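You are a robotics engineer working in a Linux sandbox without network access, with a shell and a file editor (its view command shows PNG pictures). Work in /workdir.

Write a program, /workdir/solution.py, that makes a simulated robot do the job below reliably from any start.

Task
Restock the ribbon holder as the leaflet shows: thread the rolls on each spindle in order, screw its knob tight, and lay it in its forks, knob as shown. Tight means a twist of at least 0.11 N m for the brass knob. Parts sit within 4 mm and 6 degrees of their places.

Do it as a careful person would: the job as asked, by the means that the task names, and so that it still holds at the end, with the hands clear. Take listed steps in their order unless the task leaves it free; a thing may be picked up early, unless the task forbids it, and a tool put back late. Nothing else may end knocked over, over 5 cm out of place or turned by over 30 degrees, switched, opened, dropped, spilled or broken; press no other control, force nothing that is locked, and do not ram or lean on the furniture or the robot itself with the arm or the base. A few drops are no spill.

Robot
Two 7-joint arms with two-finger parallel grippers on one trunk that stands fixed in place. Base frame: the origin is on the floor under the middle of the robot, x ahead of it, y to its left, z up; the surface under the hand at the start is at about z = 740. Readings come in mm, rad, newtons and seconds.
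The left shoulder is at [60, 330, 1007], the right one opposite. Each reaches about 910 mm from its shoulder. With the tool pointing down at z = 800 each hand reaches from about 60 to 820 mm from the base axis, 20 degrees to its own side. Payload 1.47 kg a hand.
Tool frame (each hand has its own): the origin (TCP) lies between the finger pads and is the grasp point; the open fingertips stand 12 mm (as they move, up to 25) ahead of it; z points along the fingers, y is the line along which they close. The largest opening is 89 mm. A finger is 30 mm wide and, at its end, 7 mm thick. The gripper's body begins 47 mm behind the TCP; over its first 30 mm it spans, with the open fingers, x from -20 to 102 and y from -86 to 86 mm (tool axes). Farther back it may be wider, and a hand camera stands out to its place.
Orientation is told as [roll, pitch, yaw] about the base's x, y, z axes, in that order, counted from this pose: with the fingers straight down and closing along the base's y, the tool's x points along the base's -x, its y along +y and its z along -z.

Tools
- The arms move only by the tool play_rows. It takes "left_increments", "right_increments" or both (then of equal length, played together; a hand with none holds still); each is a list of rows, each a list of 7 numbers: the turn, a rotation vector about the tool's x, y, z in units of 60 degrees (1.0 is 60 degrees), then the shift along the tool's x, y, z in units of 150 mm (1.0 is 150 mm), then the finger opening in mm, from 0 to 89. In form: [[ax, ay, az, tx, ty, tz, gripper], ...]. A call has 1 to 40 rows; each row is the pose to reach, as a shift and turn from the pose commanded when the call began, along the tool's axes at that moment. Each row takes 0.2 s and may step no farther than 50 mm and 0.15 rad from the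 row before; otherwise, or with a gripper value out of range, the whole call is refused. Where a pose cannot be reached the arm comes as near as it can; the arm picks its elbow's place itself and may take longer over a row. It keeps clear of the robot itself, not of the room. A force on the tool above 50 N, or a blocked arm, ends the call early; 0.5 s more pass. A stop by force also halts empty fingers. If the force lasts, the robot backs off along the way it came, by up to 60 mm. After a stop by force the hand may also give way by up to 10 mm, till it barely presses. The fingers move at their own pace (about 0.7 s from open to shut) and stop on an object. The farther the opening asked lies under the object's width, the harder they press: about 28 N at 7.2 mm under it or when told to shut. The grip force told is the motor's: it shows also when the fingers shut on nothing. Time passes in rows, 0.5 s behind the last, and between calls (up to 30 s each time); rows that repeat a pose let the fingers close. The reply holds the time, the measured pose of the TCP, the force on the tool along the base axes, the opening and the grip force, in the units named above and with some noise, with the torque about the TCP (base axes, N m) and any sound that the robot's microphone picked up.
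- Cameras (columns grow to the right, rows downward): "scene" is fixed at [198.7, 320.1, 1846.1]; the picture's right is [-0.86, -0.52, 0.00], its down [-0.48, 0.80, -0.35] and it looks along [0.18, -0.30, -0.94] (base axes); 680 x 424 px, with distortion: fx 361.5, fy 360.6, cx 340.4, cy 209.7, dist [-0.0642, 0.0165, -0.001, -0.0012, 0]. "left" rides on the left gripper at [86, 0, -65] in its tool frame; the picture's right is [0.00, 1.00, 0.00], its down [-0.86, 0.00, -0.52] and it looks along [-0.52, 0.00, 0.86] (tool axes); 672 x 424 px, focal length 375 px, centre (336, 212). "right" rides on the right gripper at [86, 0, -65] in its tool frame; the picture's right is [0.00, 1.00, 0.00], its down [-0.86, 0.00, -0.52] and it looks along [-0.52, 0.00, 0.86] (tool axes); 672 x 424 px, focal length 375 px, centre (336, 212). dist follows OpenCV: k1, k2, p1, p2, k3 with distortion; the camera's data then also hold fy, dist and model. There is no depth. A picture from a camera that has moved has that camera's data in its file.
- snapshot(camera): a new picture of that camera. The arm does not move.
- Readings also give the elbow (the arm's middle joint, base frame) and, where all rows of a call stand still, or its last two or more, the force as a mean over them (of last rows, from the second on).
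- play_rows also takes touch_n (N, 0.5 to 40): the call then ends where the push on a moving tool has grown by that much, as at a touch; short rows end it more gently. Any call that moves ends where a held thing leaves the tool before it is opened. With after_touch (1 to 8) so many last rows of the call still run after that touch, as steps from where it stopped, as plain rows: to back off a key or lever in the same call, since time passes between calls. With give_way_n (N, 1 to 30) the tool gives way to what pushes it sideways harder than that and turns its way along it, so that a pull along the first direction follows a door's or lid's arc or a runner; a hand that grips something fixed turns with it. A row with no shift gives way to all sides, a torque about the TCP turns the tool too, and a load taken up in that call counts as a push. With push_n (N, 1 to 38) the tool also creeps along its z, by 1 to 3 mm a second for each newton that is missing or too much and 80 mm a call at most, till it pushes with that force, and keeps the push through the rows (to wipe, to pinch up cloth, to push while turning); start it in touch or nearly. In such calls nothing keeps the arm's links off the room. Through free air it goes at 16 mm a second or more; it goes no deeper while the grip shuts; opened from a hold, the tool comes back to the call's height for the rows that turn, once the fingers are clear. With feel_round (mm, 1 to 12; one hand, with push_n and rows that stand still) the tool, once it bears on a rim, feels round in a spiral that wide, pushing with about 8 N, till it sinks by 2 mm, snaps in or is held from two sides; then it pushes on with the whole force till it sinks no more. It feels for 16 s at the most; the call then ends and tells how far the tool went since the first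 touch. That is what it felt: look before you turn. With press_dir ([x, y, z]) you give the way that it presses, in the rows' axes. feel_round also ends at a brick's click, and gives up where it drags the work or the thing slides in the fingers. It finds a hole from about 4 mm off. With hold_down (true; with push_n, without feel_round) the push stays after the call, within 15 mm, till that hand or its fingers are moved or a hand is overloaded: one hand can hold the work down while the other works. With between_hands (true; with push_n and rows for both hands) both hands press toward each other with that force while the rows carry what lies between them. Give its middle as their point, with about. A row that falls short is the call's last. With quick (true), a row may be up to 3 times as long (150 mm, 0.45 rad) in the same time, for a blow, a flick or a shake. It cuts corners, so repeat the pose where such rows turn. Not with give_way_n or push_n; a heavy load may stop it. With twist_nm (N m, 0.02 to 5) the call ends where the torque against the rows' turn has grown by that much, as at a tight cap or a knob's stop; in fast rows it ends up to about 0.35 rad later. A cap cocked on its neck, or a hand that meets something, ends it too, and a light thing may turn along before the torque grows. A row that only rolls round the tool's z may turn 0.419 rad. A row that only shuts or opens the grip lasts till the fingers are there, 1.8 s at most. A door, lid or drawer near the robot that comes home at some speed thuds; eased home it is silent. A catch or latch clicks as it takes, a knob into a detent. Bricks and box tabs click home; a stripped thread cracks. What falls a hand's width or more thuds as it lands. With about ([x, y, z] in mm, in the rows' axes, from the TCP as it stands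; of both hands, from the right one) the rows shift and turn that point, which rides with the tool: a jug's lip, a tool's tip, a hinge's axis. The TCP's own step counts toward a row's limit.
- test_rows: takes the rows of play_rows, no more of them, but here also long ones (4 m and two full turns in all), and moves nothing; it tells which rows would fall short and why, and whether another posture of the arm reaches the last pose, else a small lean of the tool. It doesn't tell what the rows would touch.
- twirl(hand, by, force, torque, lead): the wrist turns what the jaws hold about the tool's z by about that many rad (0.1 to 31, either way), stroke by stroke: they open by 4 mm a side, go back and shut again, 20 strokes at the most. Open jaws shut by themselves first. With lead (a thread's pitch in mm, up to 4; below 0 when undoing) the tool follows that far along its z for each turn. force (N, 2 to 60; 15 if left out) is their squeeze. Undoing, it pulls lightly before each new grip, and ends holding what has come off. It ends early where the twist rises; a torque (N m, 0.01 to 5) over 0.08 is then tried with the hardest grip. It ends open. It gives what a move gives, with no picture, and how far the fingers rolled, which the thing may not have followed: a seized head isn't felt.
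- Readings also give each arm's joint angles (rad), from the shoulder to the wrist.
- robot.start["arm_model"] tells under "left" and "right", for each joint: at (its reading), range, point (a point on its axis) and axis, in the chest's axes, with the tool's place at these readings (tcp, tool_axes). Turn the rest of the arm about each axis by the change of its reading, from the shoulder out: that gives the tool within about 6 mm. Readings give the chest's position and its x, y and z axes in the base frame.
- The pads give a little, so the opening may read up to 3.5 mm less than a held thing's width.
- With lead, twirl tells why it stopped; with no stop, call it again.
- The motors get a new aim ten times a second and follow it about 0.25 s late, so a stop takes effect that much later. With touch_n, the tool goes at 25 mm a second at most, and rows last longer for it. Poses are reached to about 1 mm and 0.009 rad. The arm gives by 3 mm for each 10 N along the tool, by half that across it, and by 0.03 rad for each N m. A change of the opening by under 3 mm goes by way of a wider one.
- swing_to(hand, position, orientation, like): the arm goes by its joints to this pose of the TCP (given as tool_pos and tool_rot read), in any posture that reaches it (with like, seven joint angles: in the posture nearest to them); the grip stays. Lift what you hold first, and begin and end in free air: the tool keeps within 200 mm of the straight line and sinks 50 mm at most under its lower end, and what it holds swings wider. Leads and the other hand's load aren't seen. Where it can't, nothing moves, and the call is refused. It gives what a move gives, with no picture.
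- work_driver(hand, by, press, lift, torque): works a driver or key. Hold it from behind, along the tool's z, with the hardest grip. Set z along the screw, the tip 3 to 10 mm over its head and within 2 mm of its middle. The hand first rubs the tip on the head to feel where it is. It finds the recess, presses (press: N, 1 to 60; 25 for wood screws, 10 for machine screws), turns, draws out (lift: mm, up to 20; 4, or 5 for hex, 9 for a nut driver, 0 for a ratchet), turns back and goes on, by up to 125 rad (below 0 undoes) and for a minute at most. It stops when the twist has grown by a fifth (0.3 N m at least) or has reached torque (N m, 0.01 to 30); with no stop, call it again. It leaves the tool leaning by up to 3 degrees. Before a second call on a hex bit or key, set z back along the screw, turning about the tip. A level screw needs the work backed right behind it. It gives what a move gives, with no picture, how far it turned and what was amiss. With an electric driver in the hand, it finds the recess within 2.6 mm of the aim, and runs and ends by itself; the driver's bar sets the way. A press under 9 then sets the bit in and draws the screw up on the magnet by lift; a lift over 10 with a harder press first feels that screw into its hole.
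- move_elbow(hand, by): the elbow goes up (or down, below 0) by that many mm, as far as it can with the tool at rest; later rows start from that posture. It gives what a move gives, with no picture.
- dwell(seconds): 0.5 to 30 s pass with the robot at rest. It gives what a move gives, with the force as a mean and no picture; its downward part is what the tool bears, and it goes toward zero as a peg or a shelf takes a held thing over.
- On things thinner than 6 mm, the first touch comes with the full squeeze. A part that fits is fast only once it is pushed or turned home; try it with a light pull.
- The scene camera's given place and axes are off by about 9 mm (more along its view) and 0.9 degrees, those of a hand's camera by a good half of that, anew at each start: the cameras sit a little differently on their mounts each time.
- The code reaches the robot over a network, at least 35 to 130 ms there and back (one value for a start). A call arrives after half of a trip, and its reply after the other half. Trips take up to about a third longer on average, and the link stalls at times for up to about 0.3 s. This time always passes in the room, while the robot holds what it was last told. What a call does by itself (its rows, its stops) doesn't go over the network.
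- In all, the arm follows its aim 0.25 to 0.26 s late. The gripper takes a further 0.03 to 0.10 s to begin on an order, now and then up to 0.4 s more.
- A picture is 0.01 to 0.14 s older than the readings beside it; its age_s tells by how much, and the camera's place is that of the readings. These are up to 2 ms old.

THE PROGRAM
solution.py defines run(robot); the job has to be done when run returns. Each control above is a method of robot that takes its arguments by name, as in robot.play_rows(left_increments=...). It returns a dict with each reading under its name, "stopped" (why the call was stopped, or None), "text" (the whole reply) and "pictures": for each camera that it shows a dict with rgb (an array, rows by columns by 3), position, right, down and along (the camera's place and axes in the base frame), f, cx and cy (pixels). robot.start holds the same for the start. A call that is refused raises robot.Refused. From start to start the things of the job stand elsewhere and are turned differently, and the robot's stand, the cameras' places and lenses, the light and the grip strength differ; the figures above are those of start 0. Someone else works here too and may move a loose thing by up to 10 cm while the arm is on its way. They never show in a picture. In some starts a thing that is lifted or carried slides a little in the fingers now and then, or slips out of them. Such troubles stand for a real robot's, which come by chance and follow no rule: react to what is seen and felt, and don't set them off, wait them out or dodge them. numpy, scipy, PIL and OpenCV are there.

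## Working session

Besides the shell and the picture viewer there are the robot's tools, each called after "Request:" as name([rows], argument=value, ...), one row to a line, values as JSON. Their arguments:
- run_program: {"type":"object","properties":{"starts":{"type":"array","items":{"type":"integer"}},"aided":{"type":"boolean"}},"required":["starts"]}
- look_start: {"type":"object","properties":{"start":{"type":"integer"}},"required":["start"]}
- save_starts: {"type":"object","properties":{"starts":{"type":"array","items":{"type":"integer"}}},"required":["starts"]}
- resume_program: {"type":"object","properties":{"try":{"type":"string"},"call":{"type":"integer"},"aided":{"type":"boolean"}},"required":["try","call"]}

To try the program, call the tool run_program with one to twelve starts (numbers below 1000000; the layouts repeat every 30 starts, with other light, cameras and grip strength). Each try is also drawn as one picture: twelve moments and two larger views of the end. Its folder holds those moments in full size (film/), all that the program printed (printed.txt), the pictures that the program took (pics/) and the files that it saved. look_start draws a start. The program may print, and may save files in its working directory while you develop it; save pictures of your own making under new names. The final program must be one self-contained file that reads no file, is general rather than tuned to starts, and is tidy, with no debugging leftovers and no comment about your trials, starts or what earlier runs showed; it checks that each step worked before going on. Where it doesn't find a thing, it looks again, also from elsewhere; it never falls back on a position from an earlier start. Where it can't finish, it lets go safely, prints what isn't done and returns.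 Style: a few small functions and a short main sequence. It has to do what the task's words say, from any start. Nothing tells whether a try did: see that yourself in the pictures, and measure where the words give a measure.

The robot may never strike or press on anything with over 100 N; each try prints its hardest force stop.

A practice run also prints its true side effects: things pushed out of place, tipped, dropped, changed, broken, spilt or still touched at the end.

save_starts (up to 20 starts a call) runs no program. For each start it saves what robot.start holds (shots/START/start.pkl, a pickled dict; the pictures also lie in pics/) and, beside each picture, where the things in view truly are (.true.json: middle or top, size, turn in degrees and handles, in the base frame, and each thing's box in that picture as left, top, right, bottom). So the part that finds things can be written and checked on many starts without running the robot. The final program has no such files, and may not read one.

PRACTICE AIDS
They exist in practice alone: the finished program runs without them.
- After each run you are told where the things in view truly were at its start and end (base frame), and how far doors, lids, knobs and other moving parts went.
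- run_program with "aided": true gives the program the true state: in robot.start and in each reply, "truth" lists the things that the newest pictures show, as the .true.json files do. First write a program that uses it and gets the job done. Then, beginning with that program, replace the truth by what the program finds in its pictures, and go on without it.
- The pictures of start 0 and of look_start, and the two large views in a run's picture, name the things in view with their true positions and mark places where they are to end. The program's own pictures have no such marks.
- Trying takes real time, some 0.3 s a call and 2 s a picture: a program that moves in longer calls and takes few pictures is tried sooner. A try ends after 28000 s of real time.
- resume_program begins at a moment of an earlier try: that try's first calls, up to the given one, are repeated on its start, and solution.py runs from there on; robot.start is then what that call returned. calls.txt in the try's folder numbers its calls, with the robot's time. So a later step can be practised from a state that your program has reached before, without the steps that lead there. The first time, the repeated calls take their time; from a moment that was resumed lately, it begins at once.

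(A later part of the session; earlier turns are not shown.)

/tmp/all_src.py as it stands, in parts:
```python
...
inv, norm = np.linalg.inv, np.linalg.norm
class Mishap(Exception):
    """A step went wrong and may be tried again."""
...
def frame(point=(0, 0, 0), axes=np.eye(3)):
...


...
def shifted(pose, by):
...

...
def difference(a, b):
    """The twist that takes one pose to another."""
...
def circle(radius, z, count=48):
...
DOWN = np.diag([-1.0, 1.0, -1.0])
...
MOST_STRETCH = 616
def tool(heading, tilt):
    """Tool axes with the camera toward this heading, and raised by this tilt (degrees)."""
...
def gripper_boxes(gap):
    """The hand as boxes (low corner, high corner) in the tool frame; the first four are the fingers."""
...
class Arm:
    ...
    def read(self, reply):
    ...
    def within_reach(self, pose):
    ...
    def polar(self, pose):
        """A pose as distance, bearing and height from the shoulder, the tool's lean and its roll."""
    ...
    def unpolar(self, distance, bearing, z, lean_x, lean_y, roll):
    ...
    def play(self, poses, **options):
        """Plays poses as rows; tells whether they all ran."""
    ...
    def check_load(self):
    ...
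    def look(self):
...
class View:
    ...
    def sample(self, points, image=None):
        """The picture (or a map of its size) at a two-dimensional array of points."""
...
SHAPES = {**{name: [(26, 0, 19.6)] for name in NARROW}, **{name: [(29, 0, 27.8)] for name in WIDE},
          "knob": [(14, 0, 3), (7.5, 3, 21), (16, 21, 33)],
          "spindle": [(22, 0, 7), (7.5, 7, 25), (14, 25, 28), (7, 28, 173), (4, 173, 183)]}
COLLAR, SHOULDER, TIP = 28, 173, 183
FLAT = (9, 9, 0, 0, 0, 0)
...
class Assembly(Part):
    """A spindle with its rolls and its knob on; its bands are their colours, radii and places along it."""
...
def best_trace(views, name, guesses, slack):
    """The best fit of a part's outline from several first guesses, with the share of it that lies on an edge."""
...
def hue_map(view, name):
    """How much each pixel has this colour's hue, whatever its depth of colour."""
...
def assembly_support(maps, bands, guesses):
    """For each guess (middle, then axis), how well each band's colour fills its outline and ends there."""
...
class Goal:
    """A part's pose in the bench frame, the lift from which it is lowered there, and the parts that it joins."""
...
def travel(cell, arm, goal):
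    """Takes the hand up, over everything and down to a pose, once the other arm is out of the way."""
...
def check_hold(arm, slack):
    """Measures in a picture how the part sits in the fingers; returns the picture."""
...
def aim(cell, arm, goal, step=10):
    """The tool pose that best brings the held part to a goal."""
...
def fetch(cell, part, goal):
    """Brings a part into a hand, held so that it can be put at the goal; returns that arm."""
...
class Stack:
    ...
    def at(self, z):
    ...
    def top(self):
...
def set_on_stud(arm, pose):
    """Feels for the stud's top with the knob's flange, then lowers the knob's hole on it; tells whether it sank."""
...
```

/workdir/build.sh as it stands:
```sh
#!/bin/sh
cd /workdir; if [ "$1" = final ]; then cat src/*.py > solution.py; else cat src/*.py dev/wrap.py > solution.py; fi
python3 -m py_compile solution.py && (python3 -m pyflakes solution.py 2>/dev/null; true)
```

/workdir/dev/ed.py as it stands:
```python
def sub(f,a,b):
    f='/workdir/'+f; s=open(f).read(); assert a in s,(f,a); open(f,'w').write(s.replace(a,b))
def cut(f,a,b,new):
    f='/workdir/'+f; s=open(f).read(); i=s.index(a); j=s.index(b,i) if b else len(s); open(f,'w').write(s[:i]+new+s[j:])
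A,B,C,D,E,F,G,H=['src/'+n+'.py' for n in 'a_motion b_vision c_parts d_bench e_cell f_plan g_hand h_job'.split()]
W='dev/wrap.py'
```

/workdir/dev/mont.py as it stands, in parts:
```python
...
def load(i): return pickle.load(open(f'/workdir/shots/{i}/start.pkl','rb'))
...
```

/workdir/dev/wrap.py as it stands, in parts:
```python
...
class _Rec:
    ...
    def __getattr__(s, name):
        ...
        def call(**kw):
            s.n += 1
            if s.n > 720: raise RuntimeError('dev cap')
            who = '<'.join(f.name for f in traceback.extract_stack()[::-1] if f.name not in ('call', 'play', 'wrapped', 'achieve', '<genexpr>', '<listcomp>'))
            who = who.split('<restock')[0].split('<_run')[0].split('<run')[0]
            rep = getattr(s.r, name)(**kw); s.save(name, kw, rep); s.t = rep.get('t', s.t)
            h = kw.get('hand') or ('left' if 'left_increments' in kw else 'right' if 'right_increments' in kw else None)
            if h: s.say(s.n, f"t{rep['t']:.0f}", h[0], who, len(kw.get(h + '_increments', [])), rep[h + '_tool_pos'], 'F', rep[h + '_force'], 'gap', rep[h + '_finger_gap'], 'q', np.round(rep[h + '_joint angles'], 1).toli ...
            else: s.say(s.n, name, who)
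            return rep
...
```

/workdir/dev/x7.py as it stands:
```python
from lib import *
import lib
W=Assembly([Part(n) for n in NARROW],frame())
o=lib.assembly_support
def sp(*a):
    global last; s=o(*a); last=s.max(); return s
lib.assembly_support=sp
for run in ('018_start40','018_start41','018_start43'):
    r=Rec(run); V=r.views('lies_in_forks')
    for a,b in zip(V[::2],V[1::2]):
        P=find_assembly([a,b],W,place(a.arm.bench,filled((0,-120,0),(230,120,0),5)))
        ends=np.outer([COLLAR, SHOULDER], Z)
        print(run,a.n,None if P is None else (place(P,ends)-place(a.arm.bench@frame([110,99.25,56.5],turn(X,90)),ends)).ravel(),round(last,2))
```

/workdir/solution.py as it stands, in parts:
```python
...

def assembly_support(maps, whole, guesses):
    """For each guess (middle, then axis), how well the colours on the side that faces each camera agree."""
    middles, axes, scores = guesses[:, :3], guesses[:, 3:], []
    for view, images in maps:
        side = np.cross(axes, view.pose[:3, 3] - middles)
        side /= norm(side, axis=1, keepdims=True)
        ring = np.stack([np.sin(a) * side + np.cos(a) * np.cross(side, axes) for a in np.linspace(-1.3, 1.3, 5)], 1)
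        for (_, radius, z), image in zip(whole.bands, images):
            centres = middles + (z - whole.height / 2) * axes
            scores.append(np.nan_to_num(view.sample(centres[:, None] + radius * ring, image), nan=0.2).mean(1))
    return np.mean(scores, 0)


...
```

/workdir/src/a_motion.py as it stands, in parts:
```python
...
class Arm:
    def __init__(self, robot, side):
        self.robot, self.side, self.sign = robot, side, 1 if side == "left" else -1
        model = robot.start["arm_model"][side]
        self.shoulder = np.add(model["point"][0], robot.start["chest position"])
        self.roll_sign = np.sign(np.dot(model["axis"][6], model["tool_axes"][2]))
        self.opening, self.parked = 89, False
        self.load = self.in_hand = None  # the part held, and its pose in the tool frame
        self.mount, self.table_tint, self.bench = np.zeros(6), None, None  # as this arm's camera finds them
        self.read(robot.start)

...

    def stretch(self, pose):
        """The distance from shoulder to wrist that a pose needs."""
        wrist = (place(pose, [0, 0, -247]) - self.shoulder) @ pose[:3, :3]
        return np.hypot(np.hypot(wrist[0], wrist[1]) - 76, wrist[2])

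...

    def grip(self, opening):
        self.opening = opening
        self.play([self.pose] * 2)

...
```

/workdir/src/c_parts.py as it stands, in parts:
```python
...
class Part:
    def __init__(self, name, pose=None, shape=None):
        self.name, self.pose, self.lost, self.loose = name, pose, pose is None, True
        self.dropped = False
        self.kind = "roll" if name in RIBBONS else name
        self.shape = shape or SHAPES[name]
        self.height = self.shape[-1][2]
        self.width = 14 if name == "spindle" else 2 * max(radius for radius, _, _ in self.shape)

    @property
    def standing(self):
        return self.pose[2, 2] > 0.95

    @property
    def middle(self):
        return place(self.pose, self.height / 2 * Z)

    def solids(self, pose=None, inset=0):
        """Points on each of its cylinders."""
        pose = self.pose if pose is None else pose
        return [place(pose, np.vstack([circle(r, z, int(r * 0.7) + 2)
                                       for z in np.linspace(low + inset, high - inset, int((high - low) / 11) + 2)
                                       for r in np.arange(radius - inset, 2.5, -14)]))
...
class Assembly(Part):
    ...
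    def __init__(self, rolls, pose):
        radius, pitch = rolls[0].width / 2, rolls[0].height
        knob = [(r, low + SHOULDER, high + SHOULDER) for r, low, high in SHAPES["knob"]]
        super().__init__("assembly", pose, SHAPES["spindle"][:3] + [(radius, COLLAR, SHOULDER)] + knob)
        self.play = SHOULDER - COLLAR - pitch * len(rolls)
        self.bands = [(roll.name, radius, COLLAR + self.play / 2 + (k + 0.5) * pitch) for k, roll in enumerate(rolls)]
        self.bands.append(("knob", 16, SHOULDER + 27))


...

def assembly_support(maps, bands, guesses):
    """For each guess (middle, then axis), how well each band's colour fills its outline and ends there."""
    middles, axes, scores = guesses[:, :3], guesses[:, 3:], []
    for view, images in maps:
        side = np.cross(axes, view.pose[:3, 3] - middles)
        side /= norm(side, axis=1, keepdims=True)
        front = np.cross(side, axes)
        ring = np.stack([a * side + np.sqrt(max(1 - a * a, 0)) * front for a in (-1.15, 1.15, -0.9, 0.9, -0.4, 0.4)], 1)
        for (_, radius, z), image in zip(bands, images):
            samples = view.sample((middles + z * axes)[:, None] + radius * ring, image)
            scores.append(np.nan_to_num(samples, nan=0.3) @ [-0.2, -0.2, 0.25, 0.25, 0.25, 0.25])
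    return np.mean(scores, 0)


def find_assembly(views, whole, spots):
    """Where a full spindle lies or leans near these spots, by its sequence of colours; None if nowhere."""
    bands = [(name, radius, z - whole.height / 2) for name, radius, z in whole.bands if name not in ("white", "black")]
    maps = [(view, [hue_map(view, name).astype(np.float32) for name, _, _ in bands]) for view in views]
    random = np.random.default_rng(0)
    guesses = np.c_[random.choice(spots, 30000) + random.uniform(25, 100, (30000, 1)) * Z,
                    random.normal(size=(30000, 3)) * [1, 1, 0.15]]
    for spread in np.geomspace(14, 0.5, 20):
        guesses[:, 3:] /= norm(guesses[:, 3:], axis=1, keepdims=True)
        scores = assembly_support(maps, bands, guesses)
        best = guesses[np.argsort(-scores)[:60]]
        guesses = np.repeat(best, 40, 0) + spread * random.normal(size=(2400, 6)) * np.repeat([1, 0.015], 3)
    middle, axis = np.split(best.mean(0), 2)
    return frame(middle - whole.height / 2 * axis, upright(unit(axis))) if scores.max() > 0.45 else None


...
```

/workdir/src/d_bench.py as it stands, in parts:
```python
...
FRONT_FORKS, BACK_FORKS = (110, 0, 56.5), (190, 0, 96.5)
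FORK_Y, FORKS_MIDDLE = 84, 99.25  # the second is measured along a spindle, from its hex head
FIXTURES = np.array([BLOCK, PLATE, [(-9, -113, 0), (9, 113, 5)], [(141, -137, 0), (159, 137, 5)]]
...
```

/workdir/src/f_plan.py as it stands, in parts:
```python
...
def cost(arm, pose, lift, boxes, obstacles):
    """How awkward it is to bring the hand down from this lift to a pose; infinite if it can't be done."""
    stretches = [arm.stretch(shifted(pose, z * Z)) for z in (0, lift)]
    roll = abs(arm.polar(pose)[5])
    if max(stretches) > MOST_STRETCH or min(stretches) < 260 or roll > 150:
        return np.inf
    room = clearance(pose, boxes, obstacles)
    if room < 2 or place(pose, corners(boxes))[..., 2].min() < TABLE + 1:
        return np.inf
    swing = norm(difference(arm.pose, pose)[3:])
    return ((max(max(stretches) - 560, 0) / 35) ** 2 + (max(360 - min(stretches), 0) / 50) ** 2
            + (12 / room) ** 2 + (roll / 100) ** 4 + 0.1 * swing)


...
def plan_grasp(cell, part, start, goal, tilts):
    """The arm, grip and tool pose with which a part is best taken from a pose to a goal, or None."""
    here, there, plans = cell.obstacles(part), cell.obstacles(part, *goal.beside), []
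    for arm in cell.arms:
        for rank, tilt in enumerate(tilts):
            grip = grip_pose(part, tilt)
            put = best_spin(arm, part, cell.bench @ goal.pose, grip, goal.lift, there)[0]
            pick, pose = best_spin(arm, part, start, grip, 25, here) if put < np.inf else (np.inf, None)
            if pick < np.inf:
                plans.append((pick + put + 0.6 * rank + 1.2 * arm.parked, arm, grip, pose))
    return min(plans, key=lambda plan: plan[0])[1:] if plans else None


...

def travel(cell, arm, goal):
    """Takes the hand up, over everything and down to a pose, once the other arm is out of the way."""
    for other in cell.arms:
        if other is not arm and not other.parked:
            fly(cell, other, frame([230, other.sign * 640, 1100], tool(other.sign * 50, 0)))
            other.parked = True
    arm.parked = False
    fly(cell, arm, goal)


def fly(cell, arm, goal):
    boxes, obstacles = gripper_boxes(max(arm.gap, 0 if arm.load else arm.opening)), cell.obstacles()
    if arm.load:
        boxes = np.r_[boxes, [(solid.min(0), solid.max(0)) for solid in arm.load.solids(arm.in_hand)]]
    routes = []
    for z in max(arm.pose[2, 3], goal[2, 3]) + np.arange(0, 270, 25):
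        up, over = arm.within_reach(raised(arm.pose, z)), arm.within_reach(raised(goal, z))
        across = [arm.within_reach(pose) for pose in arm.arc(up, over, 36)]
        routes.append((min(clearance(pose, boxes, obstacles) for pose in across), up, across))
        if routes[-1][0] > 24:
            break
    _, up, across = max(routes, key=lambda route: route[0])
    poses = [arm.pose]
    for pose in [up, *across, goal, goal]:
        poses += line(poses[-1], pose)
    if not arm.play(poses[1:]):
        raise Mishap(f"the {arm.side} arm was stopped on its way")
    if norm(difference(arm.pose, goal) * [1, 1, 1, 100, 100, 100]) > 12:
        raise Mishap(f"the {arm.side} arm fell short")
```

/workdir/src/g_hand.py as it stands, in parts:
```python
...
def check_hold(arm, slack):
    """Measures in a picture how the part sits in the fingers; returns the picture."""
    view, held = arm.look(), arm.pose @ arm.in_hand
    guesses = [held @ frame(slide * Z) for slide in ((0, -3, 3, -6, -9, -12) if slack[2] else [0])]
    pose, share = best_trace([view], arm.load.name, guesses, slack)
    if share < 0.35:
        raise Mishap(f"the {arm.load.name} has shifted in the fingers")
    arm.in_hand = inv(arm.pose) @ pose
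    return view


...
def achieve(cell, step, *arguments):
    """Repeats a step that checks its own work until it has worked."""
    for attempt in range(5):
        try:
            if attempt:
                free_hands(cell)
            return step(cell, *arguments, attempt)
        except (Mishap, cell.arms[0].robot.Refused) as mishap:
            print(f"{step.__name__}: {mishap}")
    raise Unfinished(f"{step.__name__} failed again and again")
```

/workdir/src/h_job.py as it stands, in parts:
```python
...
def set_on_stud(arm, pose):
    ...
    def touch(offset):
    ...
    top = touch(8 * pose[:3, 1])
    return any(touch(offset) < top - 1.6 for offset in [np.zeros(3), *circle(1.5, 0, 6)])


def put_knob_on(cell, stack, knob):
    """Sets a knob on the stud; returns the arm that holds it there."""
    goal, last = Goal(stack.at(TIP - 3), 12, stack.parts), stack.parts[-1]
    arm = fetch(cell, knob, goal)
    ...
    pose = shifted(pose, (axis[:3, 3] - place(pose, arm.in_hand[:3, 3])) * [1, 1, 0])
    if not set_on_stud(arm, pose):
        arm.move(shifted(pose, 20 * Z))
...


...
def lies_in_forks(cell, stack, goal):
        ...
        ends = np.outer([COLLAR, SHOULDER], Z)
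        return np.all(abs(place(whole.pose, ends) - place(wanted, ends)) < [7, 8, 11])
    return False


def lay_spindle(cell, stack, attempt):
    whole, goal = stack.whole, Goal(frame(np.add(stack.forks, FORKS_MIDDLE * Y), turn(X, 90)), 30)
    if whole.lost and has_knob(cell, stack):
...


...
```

```bash
cd /workdir/dev && python3 - <<'X'
from ed import *
sub(C,'''        self.bands = [(roll.name, radius, COLLAR + self.play / 2 + (k + 0.5) * pitch) for k, roll in enumerate(rolls)]
        self.bands.append(("knob", 16, SHOULDER + 27))
''','''        self.bands = [(roll.name, radius, COLLAR + 2 + (k + share) * pitch) for k, roll in enumerate(rolls)
                      for share in (0.2, 0.8) if roll.name not in ("white", "black")]
        self.bands += [("knob", 16, SHOULDER + z) for z in (23, 31)]
''')
sub(C,'''    bands = [(name, radius, z - whole.height / 2) for name, radius, z in whole.bands if name not in ("white", "black")]
    maps = [(view, [hue_map(view, name).astype(np.float32) for name, _, _ in bands]) for view in views]
''','''    maps = [(view, {name: hue_map(view, name).astype(np.float32) for name, _, _ in whole.bands}) for view in views]
''')
sub(C,'assembly_support(maps, bands, guesses)\n','assembly_support(maps, whole, guesses)\n')
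sub(C,'def assembly_support(maps, bands,','def assembly_support(maps, whole,')
sub(C,'''        for (_, radius, z), image in zip(bands, images):
            samples = view.sample((middles + z * axes)[:, None] + radius * ring, image)
''','''        for name, radius, z in whole.bands:
            samples = view.sample((middles + (z - whole.height / 2) * axes)[:, None] + radius * ring, images[name])
''')
sub(D,'84, 99.25','84, 100.25')
sub(H,'< [7, 8, 11]','< [6, 7, 9]')
cut(H,'    goal, last = Goal(stack.at(TIP - 3)','    if not set_on_stud(','''    goal = Goal(stack.at(TIP - 3), 12, stack.parts)
    arm = fetch(cell, knob, goal)
    travel(cell, arm, arm.within_reach(shifted(aim(cell, arm, goal), 55 * Z)))
    check_hold(arm, FLAT)
    pose = aim(cell, arm, goal)
''')
sub(H,"[np.zeros(3), *circle(1.5, 0, 6)]","[np.zeros(3), *circle(1.5, 0, 6), *circle(3, 0, 8)]")
sub(G,'''returns the picture."""
    view, held = arm.look(), arm.pose @ arm.in_hand''','''"""
    held = arm.pose @ arm.in_hand''')
sub(G,'in the fingers; """','in the fingers."""')
sub(G,'best_trace([view], arm.load.name','best_trace([arm.look()], arm.load.name')
sub(G,'''    arm.in_hand = inv(arm.pose) @ pose
    return view
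''','''    arm.in_hand = inv(arm.pose) @ pose
''')
# posture
sub(A,'self.opening, self.parked = 89, False','self.opening, self.parked, self.balks = 89, False, 0')
sub(A,'''    def stretch(self, pose):''','''    @property
    def askew(self):
        """Whether the elbow has wandered round the shoulder, or the wrist has turned over."""
        return abs(self.joints[2]) > 0.9 or abs(self.joints[4]) > 2 or self.joints[5] < 0

    def stretch(self, pose):''')
sub(A,'''    def grip(self, opening):''','''    def swing(self, pose, joints):
        angles = Rot.from_matrix(pose[:3, :3] @ DOWN).as_euler("xyz")
        self.read(self.robot.swing_to(hand=self.side, position=list(pose[:3, 3]), orientation=list(angles), like=joints))
        self.check_load()

    def grip(self, opening):''')
sub(F,'''    roll = abs(arm.polar(pose)[5])
    if max(stretches) > MOST_STRETCH or min(stretches) < 260 or roll > 150:''','''    _, bearing, _, _, _, roll = arm.polar(pose)
    if max(stretches) > MOST_STRETCH or min(stretches) < 260 or abs(roll) > 150:''')
sub(F,'''(roll / 100) ** 4 + 0.1 * swing)''','''(roll / 100) ** 4 + (max(-arm.sign * bearing, 0) / 52) ** 8 + 0.1 * swing)''')
sub(F,'1.2 * arm.parked, arm','1.2 * arm.parked + 3 * arm.balks, arm')
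cut(F,'def travel(','    boxes, obstacles = gripper_boxes(max','''def travel(cell, arm, goal):
    """Takes the hand to a pose, once the other arm is out of the way."""
    for other in cell.arms:
        if other is not arm and not other.parked:
            steer(cell, other, frame([230, other.sign * 640, 1100], tool(other.sign * 50, 0)))
            other.parked = True
    arm.parked = False
    steer(cell, arm, goal)


def steer(cell, arm, goal):
    if arm.askew and not arm.load and norm((goal - arm.pose)[:3, 3]) > 130:
        straighten(cell, arm)
    if not fly(cell, arm, goal):
        arm.balks += 1
        straighten(cell, arm)
        raise Mishap(f"the {arm.side} hand did not get where it was sent")


def straighten(cell, arm):
    """Raises the hand into free air and swings the joints to their plain posture, with the elbow on top."""
    ready = arm.unpolar(400, -15 * arm.sign, 170, 0, 0, 0)
    fly(cell, arm, ready)
    if arm.pose[2, 3] > ready[2, 3] - 60:
        arm.swing(ready, [0.26, -0.3, 0, 1.6, 0, 1.7, 0])


def fly(cell, arm, goal):
    """Takes the hand up, over everything and down to a pose; tells whether it got there."""
''')
cut(F,'    if not arm.play(poses[1:]):',None,'''    return arm.play(poses[1:]) and norm(difference(arm.pose, goal) * [1, 1, 1, 100, 100, 100]) < 12
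''')
sub(G,'''    for attempt in range(5):
        try:''','''    for arm in cell.arms:
        arm.balks = 0
    for attempt in range(5):
        try:''')
sub(W,"np.round(rep[h + '_joint angles'], 1).tolist(),","np.round(rep[h + '_joint angles'], 1).tolist(), 'ez', int(rep[h + '_elbow'][2]),")
sub(W,".replace if False else None" if False else "who = who.split('<restock')","who = who.replace('<steer<travel', '').split('<restock')")
X
cd ..; ./build.sh; cd dev; sed -i 's/99.25/100.25/' x7.py; python3 x7.py; cat w6.py
```

```text
018_start40 246 [-0.4  2.1 -0.  -1.   2.1 -0.1] 0.96
018_start40 272 [ 0.2 -2.8  0.8  1.5 -2.8 -2.5] 0.95
018_start40 299 [-0.5 -4.3  2.1  0.6 -4.2 -2.1] 0.9
018_start41 251 [-0.1 -0.7 -1.6  0.5 -0.7 -0.7] 0.97
018_start41 285 [ 1.5 -0.8 -1.2  1.6 -0.8  0. ] 0.97
018_start41 301 [ 0.6 -0.7  0.2  0.  -0.7 -0.1] 0.96
018_start41 317 [-0.9 -1.7 -0.2  0.4 -1.7 -0.6] 0.97
018_start43 219 [ 0.6 -0.  -3.2  1.7 -0.  -4. ] 0.96
018_start43 250 [-0.1 -0.2 -3.8  0.1 -0.2 -2.9] 0.96
from lib import *
import time
LAY=pickle.load(open('layouts.pkl','rb'))
def cell_of(k):
    st=pickle.load(open(f'/workdir/shots/{k}/start.pkl','rb')); cell=Cell(types.SimpleNamespace(start=st)); B,L=LAY[k]; cell.furnish(B,L); T=ordered(k)
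    for a in cell.arms: a.bench=B
    for kind in('roll','knob','spindle'):
        for p,t in zip([p for p in cell.parts if p.kind==kind],[t for t in T if kind in t['name']]):
            p.pose=frame([*t['centre'][:2],740]); p.lost=False
            if t.get('tilt',0)>80: p.pose=frame([559,-107,740],turn(Z,-106))@p.rests()[1]
    return cell
def tilt_of(g): return round(np.degrees(np.arccos(-g[2,2])))
def tag(cell,part,goal):
    try: arm,grip,pose,stop=plan_fetch(cell,part,goal)
    except Unfinished: return f'**{part.name}**'
    s=f"{arm.side[0]}{tilt_of(grip)}"; room=clearance(pose,gripper_boxes(opening_for(part)),cell.obstacles(part))
    if room<6: s+=f'({room:.0f})'
    if stop: part.pose=cell.bench@stop.pose; s+='>'+tag(cell,part,goal)
    return s
if __name__=='__main__':
  for k in map(int,sys.argv[1:]):
    t0=time.time(); cell=cell_of(k); o=[]
    stacks=[Stack(NARROW,55,FRONT_FORKS),Stack(WIDE,-55,BACK_FORKS)]
    near_=lambda n,s:min(cell.loose(n),key=lambda p:norm(p.middle-place(cell.bench,s.socket)))
    for s in stacks:
        p=near_('spindle',s)
        if norm((p.middle-place(cell.bench,s.socket))[:2])<5: s.add(cell,p,0)
    for s in stacks:
        if not s.parts: p=near_('spindle',s); o.append('S'+tag(cell,p,Goal(s.at(0),35))); s.add(cell,p,0)
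    for s in stacks:
        o.append('|')
        for n in s.names:
            r=cell.loose(n)[0]; low=max(s.top+1,TIP-100); o.append(tag(cell,r,Goal(s.at(low),TIP+10-low,s.parts))); s.add(cell,r,s.top)
        p=near_('knob',s); o.append('K'+tag(cell,p,Goal(s.at(TIP-3),12,s.parts))); s.add(cell,p,SHOULDER)
        shape = SHAPES["spindle"][:3] + [(s.parts[1].width/2, COLLAR, s.top)] + [(r, a + SHOULDER, b + SHOULDER) for r, a, b in SHAPES["knob"]]
        w=Part('assembly',cell.bench@s.at(0),shape); cell.parts=[p for p in cell.parts if p not in s.parts]+[w]
        goal=Goal(frame(np.add(s.forks,99.25*Y),turn(X,90)),30); pl=plan_grasp(cell,w,w.pose,goal,GRIPS['assembly'][2])
        o.append('L'+(f'{pl[0].side[0]}{tilt_of(pl[1])}' if pl else '**')); w.pose=cell.bench@goal.pose
    print(k,cell.bench[:2,3].astype(int),*o,f'{time.time()-t0:.0f}s',flush=True)
```

```bash
cd /workdir/dev && python3 - <<'X'
s=open('w6.py').read()
i=s.index('        shape = SHAPES'); j=s.index('cell.parts=[p for p')
s=s[:i]+"        w=Assembly(s.parts[1:-1],cell.bench@s.at(0)); "+s[j:]
open('w6.py','w').write(s.replace('99.25','FORKS_MIDDLE'))
X
(OMP_NUM_THREADS=1 python3 w6.py $(seq 0 14) > /tmp/p1.txt 2>&1 &  OMP_NUM_THREADS=1 python3 w6.py $(seq 15 29) > /tmp/p2.txt 2>&1; wait); cat /tmp/p1.txt /tmp/p2.txt
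```

```text
0 [420  20] Sl0 Sl0 | l35 l35 l45 l35 l45 l35 l35 Kr0 Ll80 | r35 r35 r35 r35 r35 Kr0 Ll80 13s
1 [470  20] Sr0 Sr0 | l35 l35 l35 l35 l35 r35 l35 Kr0 Ll80 | r35 r35 r35 r35 r35 Kr0 Ll80 13s
2 [520 120] Sl0 Sl0 | l35 l35 l35 l35 l35 l35 l35 Kl0 Ll80 | r35 r35 r35 r35 r35 Kr0 Ll80 12s
3 [570  70] Sr35>l0 Sr0 | l35 l35 l35 l35 l35 l35 l35 Kl0 Ll80 | r35 r35 r35 r35 r35 Kl0 Ll80 13s
4 [620  70] Sl0 Sr12 | l45 l35 l35 l35 l35 l35 l35 K**knob** Ll90 | r35 r35 r35 r35 r35 Kl0 Ll90 30s
5 [470 -30] Sl0 Sr0 | l35 l35 l35 l35 l35 l35 l35 Kr0(5) Ll80 | r35 r35 r35 r35 r35 Kl0 Ll80 15s
6 [420  70] Sl0 Sl12 | l35 l35 l35 l35 l35 l45 l35 Kl0 Ll80 | r35 r35 r35 r35 r35 Kl0 Ll80 19s
7 [570  20] Sl0 Sl0 | l35 l35 l35 l35 l45 l35 l35 Kl0 Ll90 | r35 r35 r35 r35 r35 Kl0 Ll90 22s
8 [520 -30] Sr0 Sr0 | l35 l35 l35 l35 l35 l35 l35 Kr35>r0 Ll90 | r35 l35 r35 r35 r35 Kr0 Lr80 22s
9 [520 120] Sl0 Sr0 | l35 l35 l35 l35 l35 l35 l35 Kl0 Ll80 | r35 r35 r45 r35 r35 Kl0 Ll80 17s
10 [520  20] Sr0 Sl0 | l35 l35 l35 l35 l35 l35 l35 Kl0 Ll80 | r35 r35 r35 r35 r35 Kl0 Ll90 18s
11 [520  20] Sr0 | l35 l35 l35 l35 l35 l35 l35 Kl0(5) Ll80 | r35 l35 r35 r35 r35 Kr0 Ll90 17s
12 [470  70] Sl0 Sl0 | l35 l35 l35 l35 l35 l35 l35 Kr50(2)>l0 Ll80 | r35 r35 r35 r35 r35 Kl0 Ll80 18s
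13 [570  70] Sl0 | l35 l35 l35 l35 l35 l35 l35 Kl0 Ll80 | r35 r35 r35 r35 r35 Kl35>l0 Ll80 14s
14 [570 120] Sl12 Sr12 | l35 l35 l35 l35 l35 r35 l35 Kl0 Ll80 | r35 l35 r35 r35 r35 Kl0 Ll90 14s
15 [570  70] Sl0 Sr80>l0 | l35 l35 l35 l35 l35 l35 l35 Kl35>l0 Ll80 | r35 r35 r45 r35 r35 Kr0 Ll80 16s
16 [470  70] Sr0 Sr0 | l35 l35 l35 l35 l35 l35 l35 Kl0 Ll80 | r35 r35 r35 l35 r35 Kl0 Ll80 15s
17 [470  70] Sl0 Sr0 | l35 l35 l35 l35 l35 l35 l35 Kl0 Ll80 | r35 l35 r35 r35 r35 Kr0 Ll80 13s
18 [520  20] Sl0 Sr0 | l35 l35 l35 l35 l35 l35 l35 Kl0 Ll80 | r35 r35 r35 r35 r35 Kr0 Ll90 13s
19 [520 -30] Sl0 Sr0 | l35 l35 l35 l35 l35 l35 l35 Kl0 Ll90 | r35 r35 l35 r35 r35 Kr0 Lr80 12s
20 [570 120] Sl0 Sl0 | l35 l35 l35 l35 l35 l35 l35 Kl20(3)>l0 Ll80 | r35 r35 r35 r35 r35 Kr0 Ll90 14s
21 [470 120] Sl0 Sl0 | l35 l35 l45 l35 l35 l35 l35 Kl0 Ll80 | r35 r35 r35 r35 r35 Kl0 Ll80 13s
22 [520 170] Sl0 Sl0 | l35 l45 l35 l35 l35 l35 l35 Kl0 Ll80 | r35 r35 l35 r35 r35 Kl0 Ll80 18s
23 [520 170] Sl0 Sl0 | l35 l35 l35 l35 l35 l35 l35 Kl0 Ll80 | r35 r35 r35 l35 r35 Kl0 Ll80 19s
24 [520 170] Sl12 Sl35>l0 | l35 l35 l35 l35 l35 l35 l35 Kl0 Ll80 | l35 r35 l35 r35 l35 Kl0 Ll80 26s
25 [420  70] Sl0 Sr0 | l35 l35 l35 l35 l35 l35 l45 Kl0 Ll80 | r35 l35 r35 r35 r35 Kl0 Ll80 17s
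26 [420  70] Sl0 Sr0 | l45 l35 l35 l35 l35 l35 l35 Kl0 Ll80 | r45 r35 r35 r35 r35 Kl0 Ll80 16s
27 [470  20] Sl0 Sr12 | l35 l35 l35 l35 l35 l35 l35 Kr0 Ll80 | r35 r35 r35 r35 r35 Kr0 Ll80 17s
28 [470  20] Sr0 Sr0 | l35 l35 l35 l35 l35 l35 l35 Kl0 Ll80 | r35 r35 r35 r35 r35 Kr0 Ll80 16s
29 [470 120] Sl0 Sl0 | l35 l35 l35 l35 l35 l35 l35 Kl0 Ll80 | r35 r35 r35 r35 r35 Kl35>l0 Ll80 16s
```

Request:
run_program(starts=[34,45,72,56,54,68,50,69], aided=true)

```text
start 34: the program ran to its end; ended at 1113 s after 426 calls; force stops 0; side effects: none; picture: runs/019_start34/film.png
truly, at the start (base frame, mm): silver spindle middle [694.0, 263.0, 831.0], turned 86.0 degrees; narrow ribbon roll middle [875.0, 429.0, 750.0], turned 165.0 degrees; narrow ribbon roll middle [594.0, 323.0, 750.0], turned -140.0 degrees; narrow ribbon roll middle [763.0, 286.0, 750.0], turned -2.0 degrees; narrow ribbon roll middle [572.0, 484.0, 750.0], turned 43.0 degrees; narrow ribbon roll middle [782.0, 400.0, 750.0], turned 42.0 degrees; narrow ribbon roll middle [519.0, 91.0, 750.0], turned 180.0 degrees; narrow ribbon roll middle [681.0, 353.0, 750.0], turned 63.0 degrees; silver spindle middle [582.0, -251.0, 831.0], turned 20.0 degrees; wide ribbon roll middle [669.0, -354.0, 754.0], turned 142.0 degrees; wide ribbon roll middle [754.0, -226.0, 754.0], turned 96.0 degrees; wide ribbon roll middle [701.0, -145.0, 754.0], turned -8.0 degrees; wide ribbon roll middle [618.0, -125.0, 754.0], turned -11.0 degrees; wide ribbon roll middle [514.0, -66.0, 754.0], turned 109.0 degrees; brass knob middle [669.0, 202.0, 756.0], turned -157.0 degrees; brass knob middle [668.0, 91.0, 756.0], turned 66.0 degrees
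truly, at the end (base frame, mm): silver spindle middle [731.0, 75.0, 798.0], turned 0.0 degrees; narrow ribbon roll middle [731.0, 129.0, 796.0], turned -179.0 degrees; narrow ribbon roll middle [731.0, 109.0, 796.0], turned 180.0 degrees; narrow ribbon roll middle [731.0, 88.0, 796.0], turned 0.0 degrees; narrow ribbon roll middle [731.0, 68.0, 796.0], turned 0.0 degrees; narrow ribbon roll middle [731.0, 48.0, 796.0], turned 0.0 degrees; narrow ribbon roll middle [731.0, 29.0, 796.0], turned -180.0 degrees; narrow ribbon roll middle [731.0, 9.0, 796.0], turned 0.0 degrees; silver spindle middle [827.0, 68.0, 812.0], turned -74.0 degrees; wide ribbon roll middle [838.0, 110.0, 789.0], turned 67.0 degrees; wide ribbon roll middle [832.0, 86.0, 801.0], turned -13.0 degrees; wide ribbon roll middle [825.0, 63.0, 815.0], turned 162.0 degrees; wide ribbon roll middle [818.0, 40.0, 828.0], turned 152.0 degrees; wide ribbon roll middle [811.0, 17.0, 842.0], turned -100.0 degrees; brass knob middle [731.0, -22.0, 798.0], turned -180.0 degrees; brass knob middle [803.0, -14.0, 858.0], turned -65.0 degrees
[371 t1000] screw_knob: the knob did not come tight
[408 t1078] lay_spindle: the spindle does not lie in its forks
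[424 t1108] lay_spindle: the spindle does not lie in its forks
[424 t1108] Stopped: no hand can get at the assembly. Not in place: assembly
end 426 1113.1

start 45: the program ran to its end; ended at 1063 s after 384 calls; force stops 0; side effects: none; picture: runs/019_start45/film.png
truly, at the start (base frame, mm): silver spindle middle [551.0, 209.0, 831.0], turned -164.0 degrees; narrow ribbon roll middle [631.0, 225.0, 750.0], turned -105.0 degrees; narrow ribbon roll middle [460.0, 435.0, 750.0], turned -99.0 degrees; narrow ribbon roll middle [539.0, 369.0, 750.0], turned 82.0 degrees; narrow ribbon roll middle [620.0, 465.0, 750.0], turned 165.0 degrees; narrow ribbon roll middle [746.0, 447.0, 750.0], turned 148.0 degrees; narrow ribbon roll middle [721.0, 286.0, 750.0], turned 38.0 degrees; narrow ribbon roll middle [458.0, 130.0, 750.0], turned -178.0 degrees; silver spindle middle [536.0, -174.0, 753.0], turned 164.0 degrees; wide ribbon roll middle [473.0, -136.0, 754.0], turned 101.0 degrees; wide ribbon roll middle [528.0, -319.0, 754.0], turned 178.0 degrees; wide ribbon roll middle [819.0, -89.0, 754.0], turned -147.0 degrees; wide ribbon roll middle [590.0, -153.0, 754.0], turned 93.0 degrees; wide ribbon roll middle [716.0, -191.0, 754.0], turned 118.0 degrees; brass knob middle [819.0, 307.0, 756.0], turned -60.0 degrees; brass knob middle [681.0, -277.0, 756.0], turned -108.0 degrees
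truly, at the end (base frame, mm): silver spindle middle [680.0, 76.0, 798.0], turned 180.0 degrees; narrow ribbon roll middle [680.0, 130.0, 796.0], turned 180.0 degrees; narrow ribbon roll middle [680.0, 110.0, 796.0], turned 180.0 degrees; narrow ribbon roll middle [680.0, 88.0, 797.0], turned 180.0 degrees; narrow ribbon roll middle [680.0, 69.0, 796.0], turned 180.0 degrees; narrow ribbon roll middle [680.0, 49.0, 796.0], turned 180.0 degrees; narrow ribbon roll middle [679.0, 29.0, 797.0], turned 0.0 degrees; narrow ribbon roll middle [679.0, 10.0, 796.0], turned 180.0 degrees; silver spindle middle [761.0, 77.0, 838.0], turned 0.0 degrees; wide ribbon roll middle [761.0, 127.0, 836.0], turned 0.0 degrees; wide ribbon roll middle [761.0, 99.0, 836.0], turned -180.0 degrees; wide ribbon roll middle [760.0, 71.0, 836.0], turned -180.0 degrees; wide ribbon roll middle [761.0, 43.0, 836.0], turned 0.0 degrees; wide ribbon roll middle [761.0, 14.0, 836.0], turned 0.0 degrees; brass knob middle [679.0, -21.0, 798.0], turned 0.0 degrees; brass knob middle [761.0, -20.0, 838.0], turned -180.0 degrees
end 384 1063.4

start 72: the program ran to its end; ended at 1178 s after 455 calls; force stops 0; side effects: none; picture: runs/019_start72/film.png
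truly, at the start (base frame, mm): silver spindle middle [371.0, 100.0, 831.0], turned 54.0 degrees; narrow ribbon roll middle [474.0, 390.0, 750.0], turned -61.0 degrees; narrow ribbon roll middle [581.0, 568.0, 750.0], turned 101.0 degrees; narrow ribbon roll middle [377.0, 375.0, 750.0], turned -176.0 degrees; narrow ribbon roll middle [371.0, 275.0, 750.0], turned -84.0 degrees; narrow ribbon roll middle [725.0, 415.0, 750.0], turned -143.0 degrees; narrow ribbon roll middle [488.0, 303.0, 750.0], turned 170.0 degrees; narrow ribbon roll middle [402.0, 514.0, 750.0], turned 5.0 degrees; silver spindle middle [688.0, 293.0, 831.0], turned -134.0 degrees; wide ribbon roll middle [570.0, -212.0, 754.0], turned 14.0 degrees; wide ribbon roll middle [459.0, -55.0, 754.0], turned 154.0 degrees; wide ribbon roll middle [457.0, -150.0, 754.0], turned 76.0 degrees; wide ribbon roll middle [500.0, -308.0, 754.0], turned -168.0 degrees; wide ribbon roll middle [630.0, -114.0, 754.0], turned 6.0 degrees; brass knob middle [585.0, 314.0, 756.0], turned 171.0 degrees; brass knob middle [530.0, 124.0, 756.0], turned -58.0 degrees
truly, at the end (base frame, mm): silver spindle middle [579.0, 126.0, 798.0], turned 0.0 degrees; narrow ribbon roll middle [579.0, 179.0, 796.0], turned -180.0 degrees; narrow ribbon roll middle [579.0, 160.0, 796.0], turned 0.0 degrees; narrow ribbon roll middle [579.0, 138.0, 796.0], turned -180.0 degrees; narrow ribbon roll middle [579.0, 119.0, 796.0], turned 0.0 degrees; narrow ribbon roll middle [579.0, 99.0, 796.0], turned -180.0 degrees; narrow ribbon roll middle [579.0, 79.0, 796.0], turned -180.0 degrees; narrow ribbon roll middle [579.0, 60.0, 796.0], turned 0.0 degrees; silver spindle middle [659.0, 127.0, 838.0], turned -179.0 degrees;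 wide ribbon roll middle [659.0, 176.0, 836.0], turned 180.0 degrees; wide ribbon roll middle [659.0, 148.0, 836.0], turned 0.0 degrees; wide ribbon roll middle [659.0, 118.0, 836.0], turned 179.0 degrees; wide ribbon roll middle [659.0, 91.0, 836.0], turned 0.0 degrees; wide ribbon roll middle [659.0, 62.0, 836.0], turned 180.0 degrees; brass knob middle [579.0, 28.0, 798.0], turned -180.0 degrees; brass knob middle [659.0, 30.0, 838.0], turned -180.0 degrees
[60 t148] seat_spindle: the hex head did not sink into its socket
[75 t171] seat_spindle: the spindle slipped out of the fingers
[155 t311] seat_spindle: the hex head did not sink into its socket
[404 t934] screw_knob: the fingers did not close on the knob
end 455 1177.9

start 56: the program ran to its end; ended at 1007 s after 341 calls; force stops 0; side effects: none; picture: runs/019_start56/film.png
truly, at the start (base frame, mm): silver spindle middle [433.0, 208.0, 833.0], turned 40.0 degrees; narrow ribbon roll middle [335.0, 255.0, 750.0], turned 23.0 degrees; narrow ribbon roll middle [385.0, 539.0, 750.0], turned 141.0 degrees; narrow ribbon roll middle [646.0, 251.0, 750.0], turned 122.0 degrees; narrow ribbon roll middle [633.0, 374.0, 750.0], turned -123.0 degrees; narrow ribbon roll middle [629.0, 478.0, 750.0], turned -22.0 degrees; narrow ribbon roll middle [321.0, 7.0, 750.0], turned 76.0 degrees; narrow ribbon roll middle [392.0, 430.0, 750.0], turned -7.0 degrees; silver spindle middle [539.0, -111.0, 831.0], turned 178.0 degrees; wide ribbon roll middle [323.0, -209.0, 754.0], turned -166.0 degrees; wide ribbon roll middle [444.0, -151.0, 754.0], turned 169.0 degrees; wide ribbon roll middle [574.0, -286.0, 754.0], turned -117.0 degrees; wide ribbon roll middle [296.0, -106.0, 754.0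], turned -12.0 degrees; wide ribbon roll middle [382.0, -376.0, 754.0], turned 54.0 degrees; brass knob middle [507.0, 278.0, 756.0], turned -32.0 degrees; brass knob middle [325.0, 109.0, 756.0], turned -118.0 degrees
truly, at the end (base frame, mm): silver spindle middle [529.0, 77.0, 798.0], turned 0.0 degrees; narrow ribbon roll middle [529.0, 130.0, 796.0], turned 0.0 degrees; narrow ribbon roll middle [529.0, 111.0, 796.0], turned -178.0 degrees; narrow ribbon roll middle [529.0, 89.0, 796.0], turned 0.0 degrees; narrow ribbon roll middle [529.0, 70.0, 796.0], turned -180.0 degrees; narrow ribbon roll middle [529.0, 50.0, 796.0], turned 180.0 degrees; narrow ribbon roll middle [529.0, 31.0, 796.0], turned -180.0 degrees; narrow ribbon roll middle [529.0, 11.0, 796.0], turned 0.0 degrees; silver spindle middle [610.0, 77.0, 838.0], turned 0.0 degrees; wide ribbon roll middle [611.0, 127.0, 836.0], turned 180.0 degrees; wide ribbon roll middle [610.0, 99.0, 836.0], turned -180.0 degrees; wide ribbon roll middle [610.0, 69.0, 836.0], turned 180.0 degrees; wide ribbon roll middle [610.0, 41.0, 836.0], turned 0.0 degrees; wide ribbon roll middle [610.0, 13.0, 836.0], turned 0.0 degrees; brass knob middle [610.0, -20.0, 838.0], turned 180.0 degrees; brass knob middle [529.0, -20.0, 798.0], turned 0.0 degrees
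end 341 1007.0

start 54: the program ran to its end; ended at 1045 s after 360 calls; force stops 0; side effects: none; picture: runs/019_start54/film.png
truly, at the start (base frame, mm): silver spindle middle [708.0, 456.0, 831.0], turned -91.0 degrees; narrow ribbon roll middle [795.0, 565.0, 750.0], turned 129.0 degrees; narrow ribbon roll middle [422.0, 483.0, 750.0], turned 121.0 degrees; narrow ribbon roll middle [523.0, 518.0, 750.0], turned 89.0 degrees; narrow ribbon roll middle [413.0, 362.0, 750.0], turned 167.0 degrees; narrow ribbon roll middle [494.0, 396.0, 750.0], turned 164.0 degrees; narrow ribbon roll middle [590.0, 321.0, 750.0], turned 171.0 degrees; narrow ribbon roll middle [601.0, 557.0, 750.0], turned 63.0 degrees; silver spindle middle [782.0, -7.0, 831.0], turned -121.0 degrees; wide ribbon roll middle [406.0, 128.0, 754.0], turned -64.0 degrees; wide ribbon roll middle [819.0, -113.0, 754.0], turned -168.0 degrees; wide ribbon roll middle [411.0, -14.0, 754.0], turned 3.0 degrees; wide ribbon roll middle [511.0, -14.0, 754.0], turned -123.0 degrees; wide ribbon roll middle [610.0, -68.0, 754.0], turned 117.0 degrees; brass knob middle [746.0, 384.0, 756.0], turned 98.0 degrees; brass knob middle [502.0, -114.0, 756.0], turned -177.0 degrees
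truly, at the end (base frame, mm): silver spindle middle [631.0, 177.0, 798.0], turned 180.0 degrees; narrow ribbon roll middle [631.0, 231.0, 796.0], turned 0.0 degrees; narrow ribbon roll middle [631.0, 211.0, 796.0], turned -180.0 degrees; narrow ribbon roll middle [631.0, 190.0, 796.0], turned 0.0 degrees; narrow ribbon roll middle [631.0, 170.0, 796.0], turned 0.0 degrees; narrow ribbon roll middle [631.0, 150.0, 796.0], turned 180.0 degrees; narrow ribbon roll middle [631.0, 131.0, 796.0], turned -180.0 degrees; narrow ribbon roll middle [631.0, 111.0, 796.0], turned 0.0 degrees; silver spindle middle [710.0, 178.0, 838.0], turned -180.0 degrees; wide ribbon roll middle [710.0, 227.0, 836.0], turned -180.0 degrees; wide ribbon roll middle [710.0, 199.0, 836.0], turned -180.0 degrees; wide ribbon roll middle [710.0, 169.0, 836.0], turned 0.0 degrees; wide ribbon roll middle [710.0, 141.0, 836.0], turned -180.0 degrees; wide ribbon roll middle [711.0, 113.0, 836.0], turned 0.0 degrees; brass knob middle [631.0, 80.0, 798.0], turned 0.0 degrees; brass knob middle [710.0, 80.0, 838.0], turned 0.0 degrees
end 360 1045.2

start 68: the program ran to its end; ended at 1095 s after 405 calls; force stops 0; side effects: none; picture: runs/019_start68/film.png
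truly, at the start (base frame, mm): silver spindle middle [410.0, -220.0, 831.0], turned -143.0 degrees; narrow ribbon roll middle [440.0, 350.0, 750.0], turned 31.0 degrees; narrow ribbon roll middle [643.0, 273.0, 750.0], turned 5.0 degrees; narrow ribbon roll middle [582.0, 478.0, 750.0], turned -18.0 degrees; narrow ribbon roll middle [613.0, 130.0, 750.0], turned -97.0 degrees; narrow ribbon roll middle [699.0, 182.0, 750.0], turned -150.0 degrees; narrow ribbon roll middle [529.0, 303.0, 750.0], turned 73.0 degrees; narrow ribbon roll middle [496.0, 210.0, 750.0], turned 91.0 degrees; silver spindle middle [434.0, -423.0, 831.0], turned 146.0 degrees; wide ribbon roll middle [659.0, -280.0, 754.0], turned -5.0 degrees; wide ribbon roll middle [422.0, 70.0, 754.0], turned 143.0 degrees; wide ribbon roll middle [756.0, -185.0, 754.0], turned -60.0 degrees; wide ribbon roll middle [488.0, -324.0, 754.0], turned -78.0 degrees; wide ribbon roll middle [494.0, -206.0, 754.0], turned -164.0 degrees; brass knob middle [575.0, -47.0, 756.0], turned 157.0 degrees; brass knob middle [440.0, -45.0, 756.0], turned -42.0 degrees
truly, at the end (base frame, mm): silver spindle middle [631.0, -22.0, 798.0], turned -180.0 degrees; narrow ribbon roll middle [631.0, 31.0, 796.0], turned 180.0 degrees; narrow ribbon roll middle [632.0, 12.0, 796.0], turned 0.0 degrees; narrow ribbon roll middle [631.0, -10.0, 796.0], turned 179.0 degrees; narrow ribbon roll middle [631.0, -29.0, 796.0], turned -180.0 degrees; narrow ribbon roll middle [631.0, -49.0, 796.0], turned -180.0 degrees; narrow ribbon roll middle [632.0, -69.0, 796.0], turned 0.0 degrees; narrow ribbon roll middle [631.0, -88.0, 796.0], turned 0.0 degrees; silver spindle middle [709.0, -21.0, 838.0], turned -180.0 degrees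; wide ribbon roll middle [709.0, 28.0, 836.0], turned 0.0 degrees; wide ribbon roll middle [709.0, 1.0, 836.0], turned 0.0 degrees; wide ribbon roll middle [709.0, -30.0, 836.0], turned 180.0 degrees; wide ribbon roll middle [709.0, -58.0, 836.0], turned -180.0 degrees; wide ribbon roll middle [709.0, -86.0, 836.0], turned -180.0 degrees; brass knob middle [709.0, -118.0, 838.0], turned -180.0 degrees; brass knob middle [631.0, -119.0, 798.0], turned 180.0 degrees
end 405 1095.2

start 50: the program ran to its end; ended at 1004 s after 352 calls; force stops 0; side effects: none; picture: runs/019_start50/film.png
truly, at the start (base frame, mm): silver spindle middle [619.0, 230.0, 831.0], turned 179.0 degrees; narrow ribbon roll middle [582.0, 434.0, 750.0], turned 171.0 degrees; narrow ribbon roll middle [555.0, 522.0, 750.0], turned 152.0 degrees; narrow ribbon roll middle [605.0, 306.0, 750.0], turned -89.0 degrees; narrow ribbon roll middle [709.0, 590.0, 750.0], turned -99.0 degrees; narrow ribbon roll middle [713.0, 400.0, 750.0], turned 144.0 degrees; narrow ribbon roll middle [702.0, 306.0, 750.0], turned 24.0 degrees; narrow ribbon roll middle [478.0, 419.0, 750.0], turned 97.0 degrees; silver spindle middle [476.0, 9.0, 831.0], turned 90.0 degrees; wide ribbon roll middle [756.0, -255.0, 754.0], turned -48.0 degrees; wide ribbon roll middle [578.0, -54.0, 754.0], turned -30.0 degrees; wide ribbon roll middle [778.0, -86.0, 754.0], turned 116.0 degrees; wide ribbon roll middle [573.0, -160.0, 754.0], turned -104.0 degrees; wide ribbon roll middle [474.0, -151.0, 754.0], turned 89.0 degrees; brass knob middle [617.0, 127.0, 756.0], turned 34.0 degrees; brass knob middle [570.0, -276.0, 756.0], turned 44.0 degrees
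truly, at the end (base frame, mm): silver spindle middle [681.0, 125.0, 798.0], turned -180.0 degrees; narrow ribbon roll middle [680.0, 179.0, 796.0], turned -180.0 degrees; narrow ribbon roll middle [680.0, 160.0, 796.0], turned -180.0 degrees; narrow ribbon roll middle [681.0, 137.0, 796.0], turned -180.0 degrees; narrow ribbon roll middle [681.0, 118.0, 796.0], turned -180.0 degrees; narrow ribbon roll middle [681.0, 98.0, 796.0], turned -180.0 degrees; narrow ribbon roll middle [681.0, 78.0, 796.0], turned 0.0 degrees; narrow ribbon roll middle [681.0, 59.0, 796.0], turned -180.0 degrees; silver spindle middle [761.0, 127.0, 838.0], turned 0.0 degrees; wide ribbon roll middle [761.0, 176.0, 836.0], turned 180.0 degrees; wide ribbon roll middle [761.0, 148.0, 836.0], turned 180.0 degrees; wide ribbon roll middle [761.0, 119.0, 836.0], turned 0.0 degrees; wide ribbon roll middle [761.0, 91.0, 836.0], turned -180.0 degrees; wide ribbon roll middle [761.0, 63.0, 836.0], turned 0.0 degrees; brass knob middle [681.0, 28.0, 798.0], turned 0.0 degrees; brass knob middle [761.0, 30.0, 838.0], turned 0.0 degrees
end 352 1003.4

start 69: the program ran to its end; ended at 1111 s after 407 calls; force stops 0; side effects: none; picture: runs/019_start69/film.png
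truly, at the start (base frame, mm): silver spindle middle [459.0, 247.0, 831.0], turned -172.0 degrees; narrow ribbon roll middle [623.0, 558.0, 750.0], turned 153.0 degrees; narrow ribbon roll middle [441.0, 503.0, 750.0], turned -164.0 degrees; narrow ribbon roll middle [435.0, 102.0, 750.0], turned -131.0 degrees; narrow ribbon roll middle [572.0, 278.0, 750.0], turned -122.0 degrees; narrow ribbon roll middle [475.0, 325.0, 750.0], turned -117.0 degrees; narrow ribbon roll middle [472.0, 419.0, 750.0], turned -172.0 degrees; narrow ribbon roll middle [615.0, 382.0, 750.0], turned 42.0 degrees; silver spindle middle [621.0, -278.0, 831.0], turned -130.0 degrees; wide ribbon roll middle [733.0, -211.0, 754.0], turned 63.0 degrees; wide ribbon roll middle [555.0, -41.0, 754.0], turned 53.0 degrees; wide ribbon roll middle [812.0, -78.0, 754.0], turned -7.0 degrees; wide ribbon roll middle [505.0, -151.0, 754.0], turned -22.0 degrees; wide ribbon roll middle [698.0, -83.0, 754.0], turned -104.0 degrees; brass knob middle [413.0, 585.0, 756.0], turned 64.0 degrees; brass knob middle [465.0, -74.0, 756.0], turned -120.0 degrees
truly, at the end (base frame, mm): silver spindle middle [631.0, 126.0, 798.0], turned -180.0 degrees; narrow ribbon roll middle [631.0, 180.0, 796.0], turned 0.0 degrees; narrow ribbon roll middle [630.0, 160.0, 796.0], turned -180.0 degrees; narrow ribbon roll middle [631.0, 139.0, 796.0], turned -179.0 degrees; narrow ribbon roll middle [631.0, 119.0, 796.0], turned -180.0 degrees; narrow ribbon roll middle [631.0, 100.0, 796.0], turned 180.0 degrees; narrow ribbon roll middle [631.0, 80.0, 796.0], turned -180.0 degrees; narrow ribbon roll middle [630.0, 60.0, 796.0], turned 0.0 degrees; silver spindle middle [709.0, 126.0, 838.0], turned 0.0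 degrees; wide ribbon roll middle [709.0, 175.0, 836.0], turned -180.0 degrees; wide ribbon roll middle [709.0, 147.0, 836.0], turned 0.0 degrees; wide ribbon roll middle [709.0, 117.0, 836.0], turned 0.0 degrees; wide ribbon roll middle [709.0, 89.0, 836.0], turned 0.0 degrees; wide ribbon roll middle [709.0, 61.0, 836.0], turned 1.0 degrees; brass knob middle [709.0, 29.0, 838.0], turned 0.0 degrees; brass knob middle [631.0, 29.0, 798.0], turned 180.0 degrees
[45 t120] seat_spindle: the hex head did not sink into its socket
[391 t1078] lay_spindle: the spindle does not lie in its forks
end 407 1111.0
```

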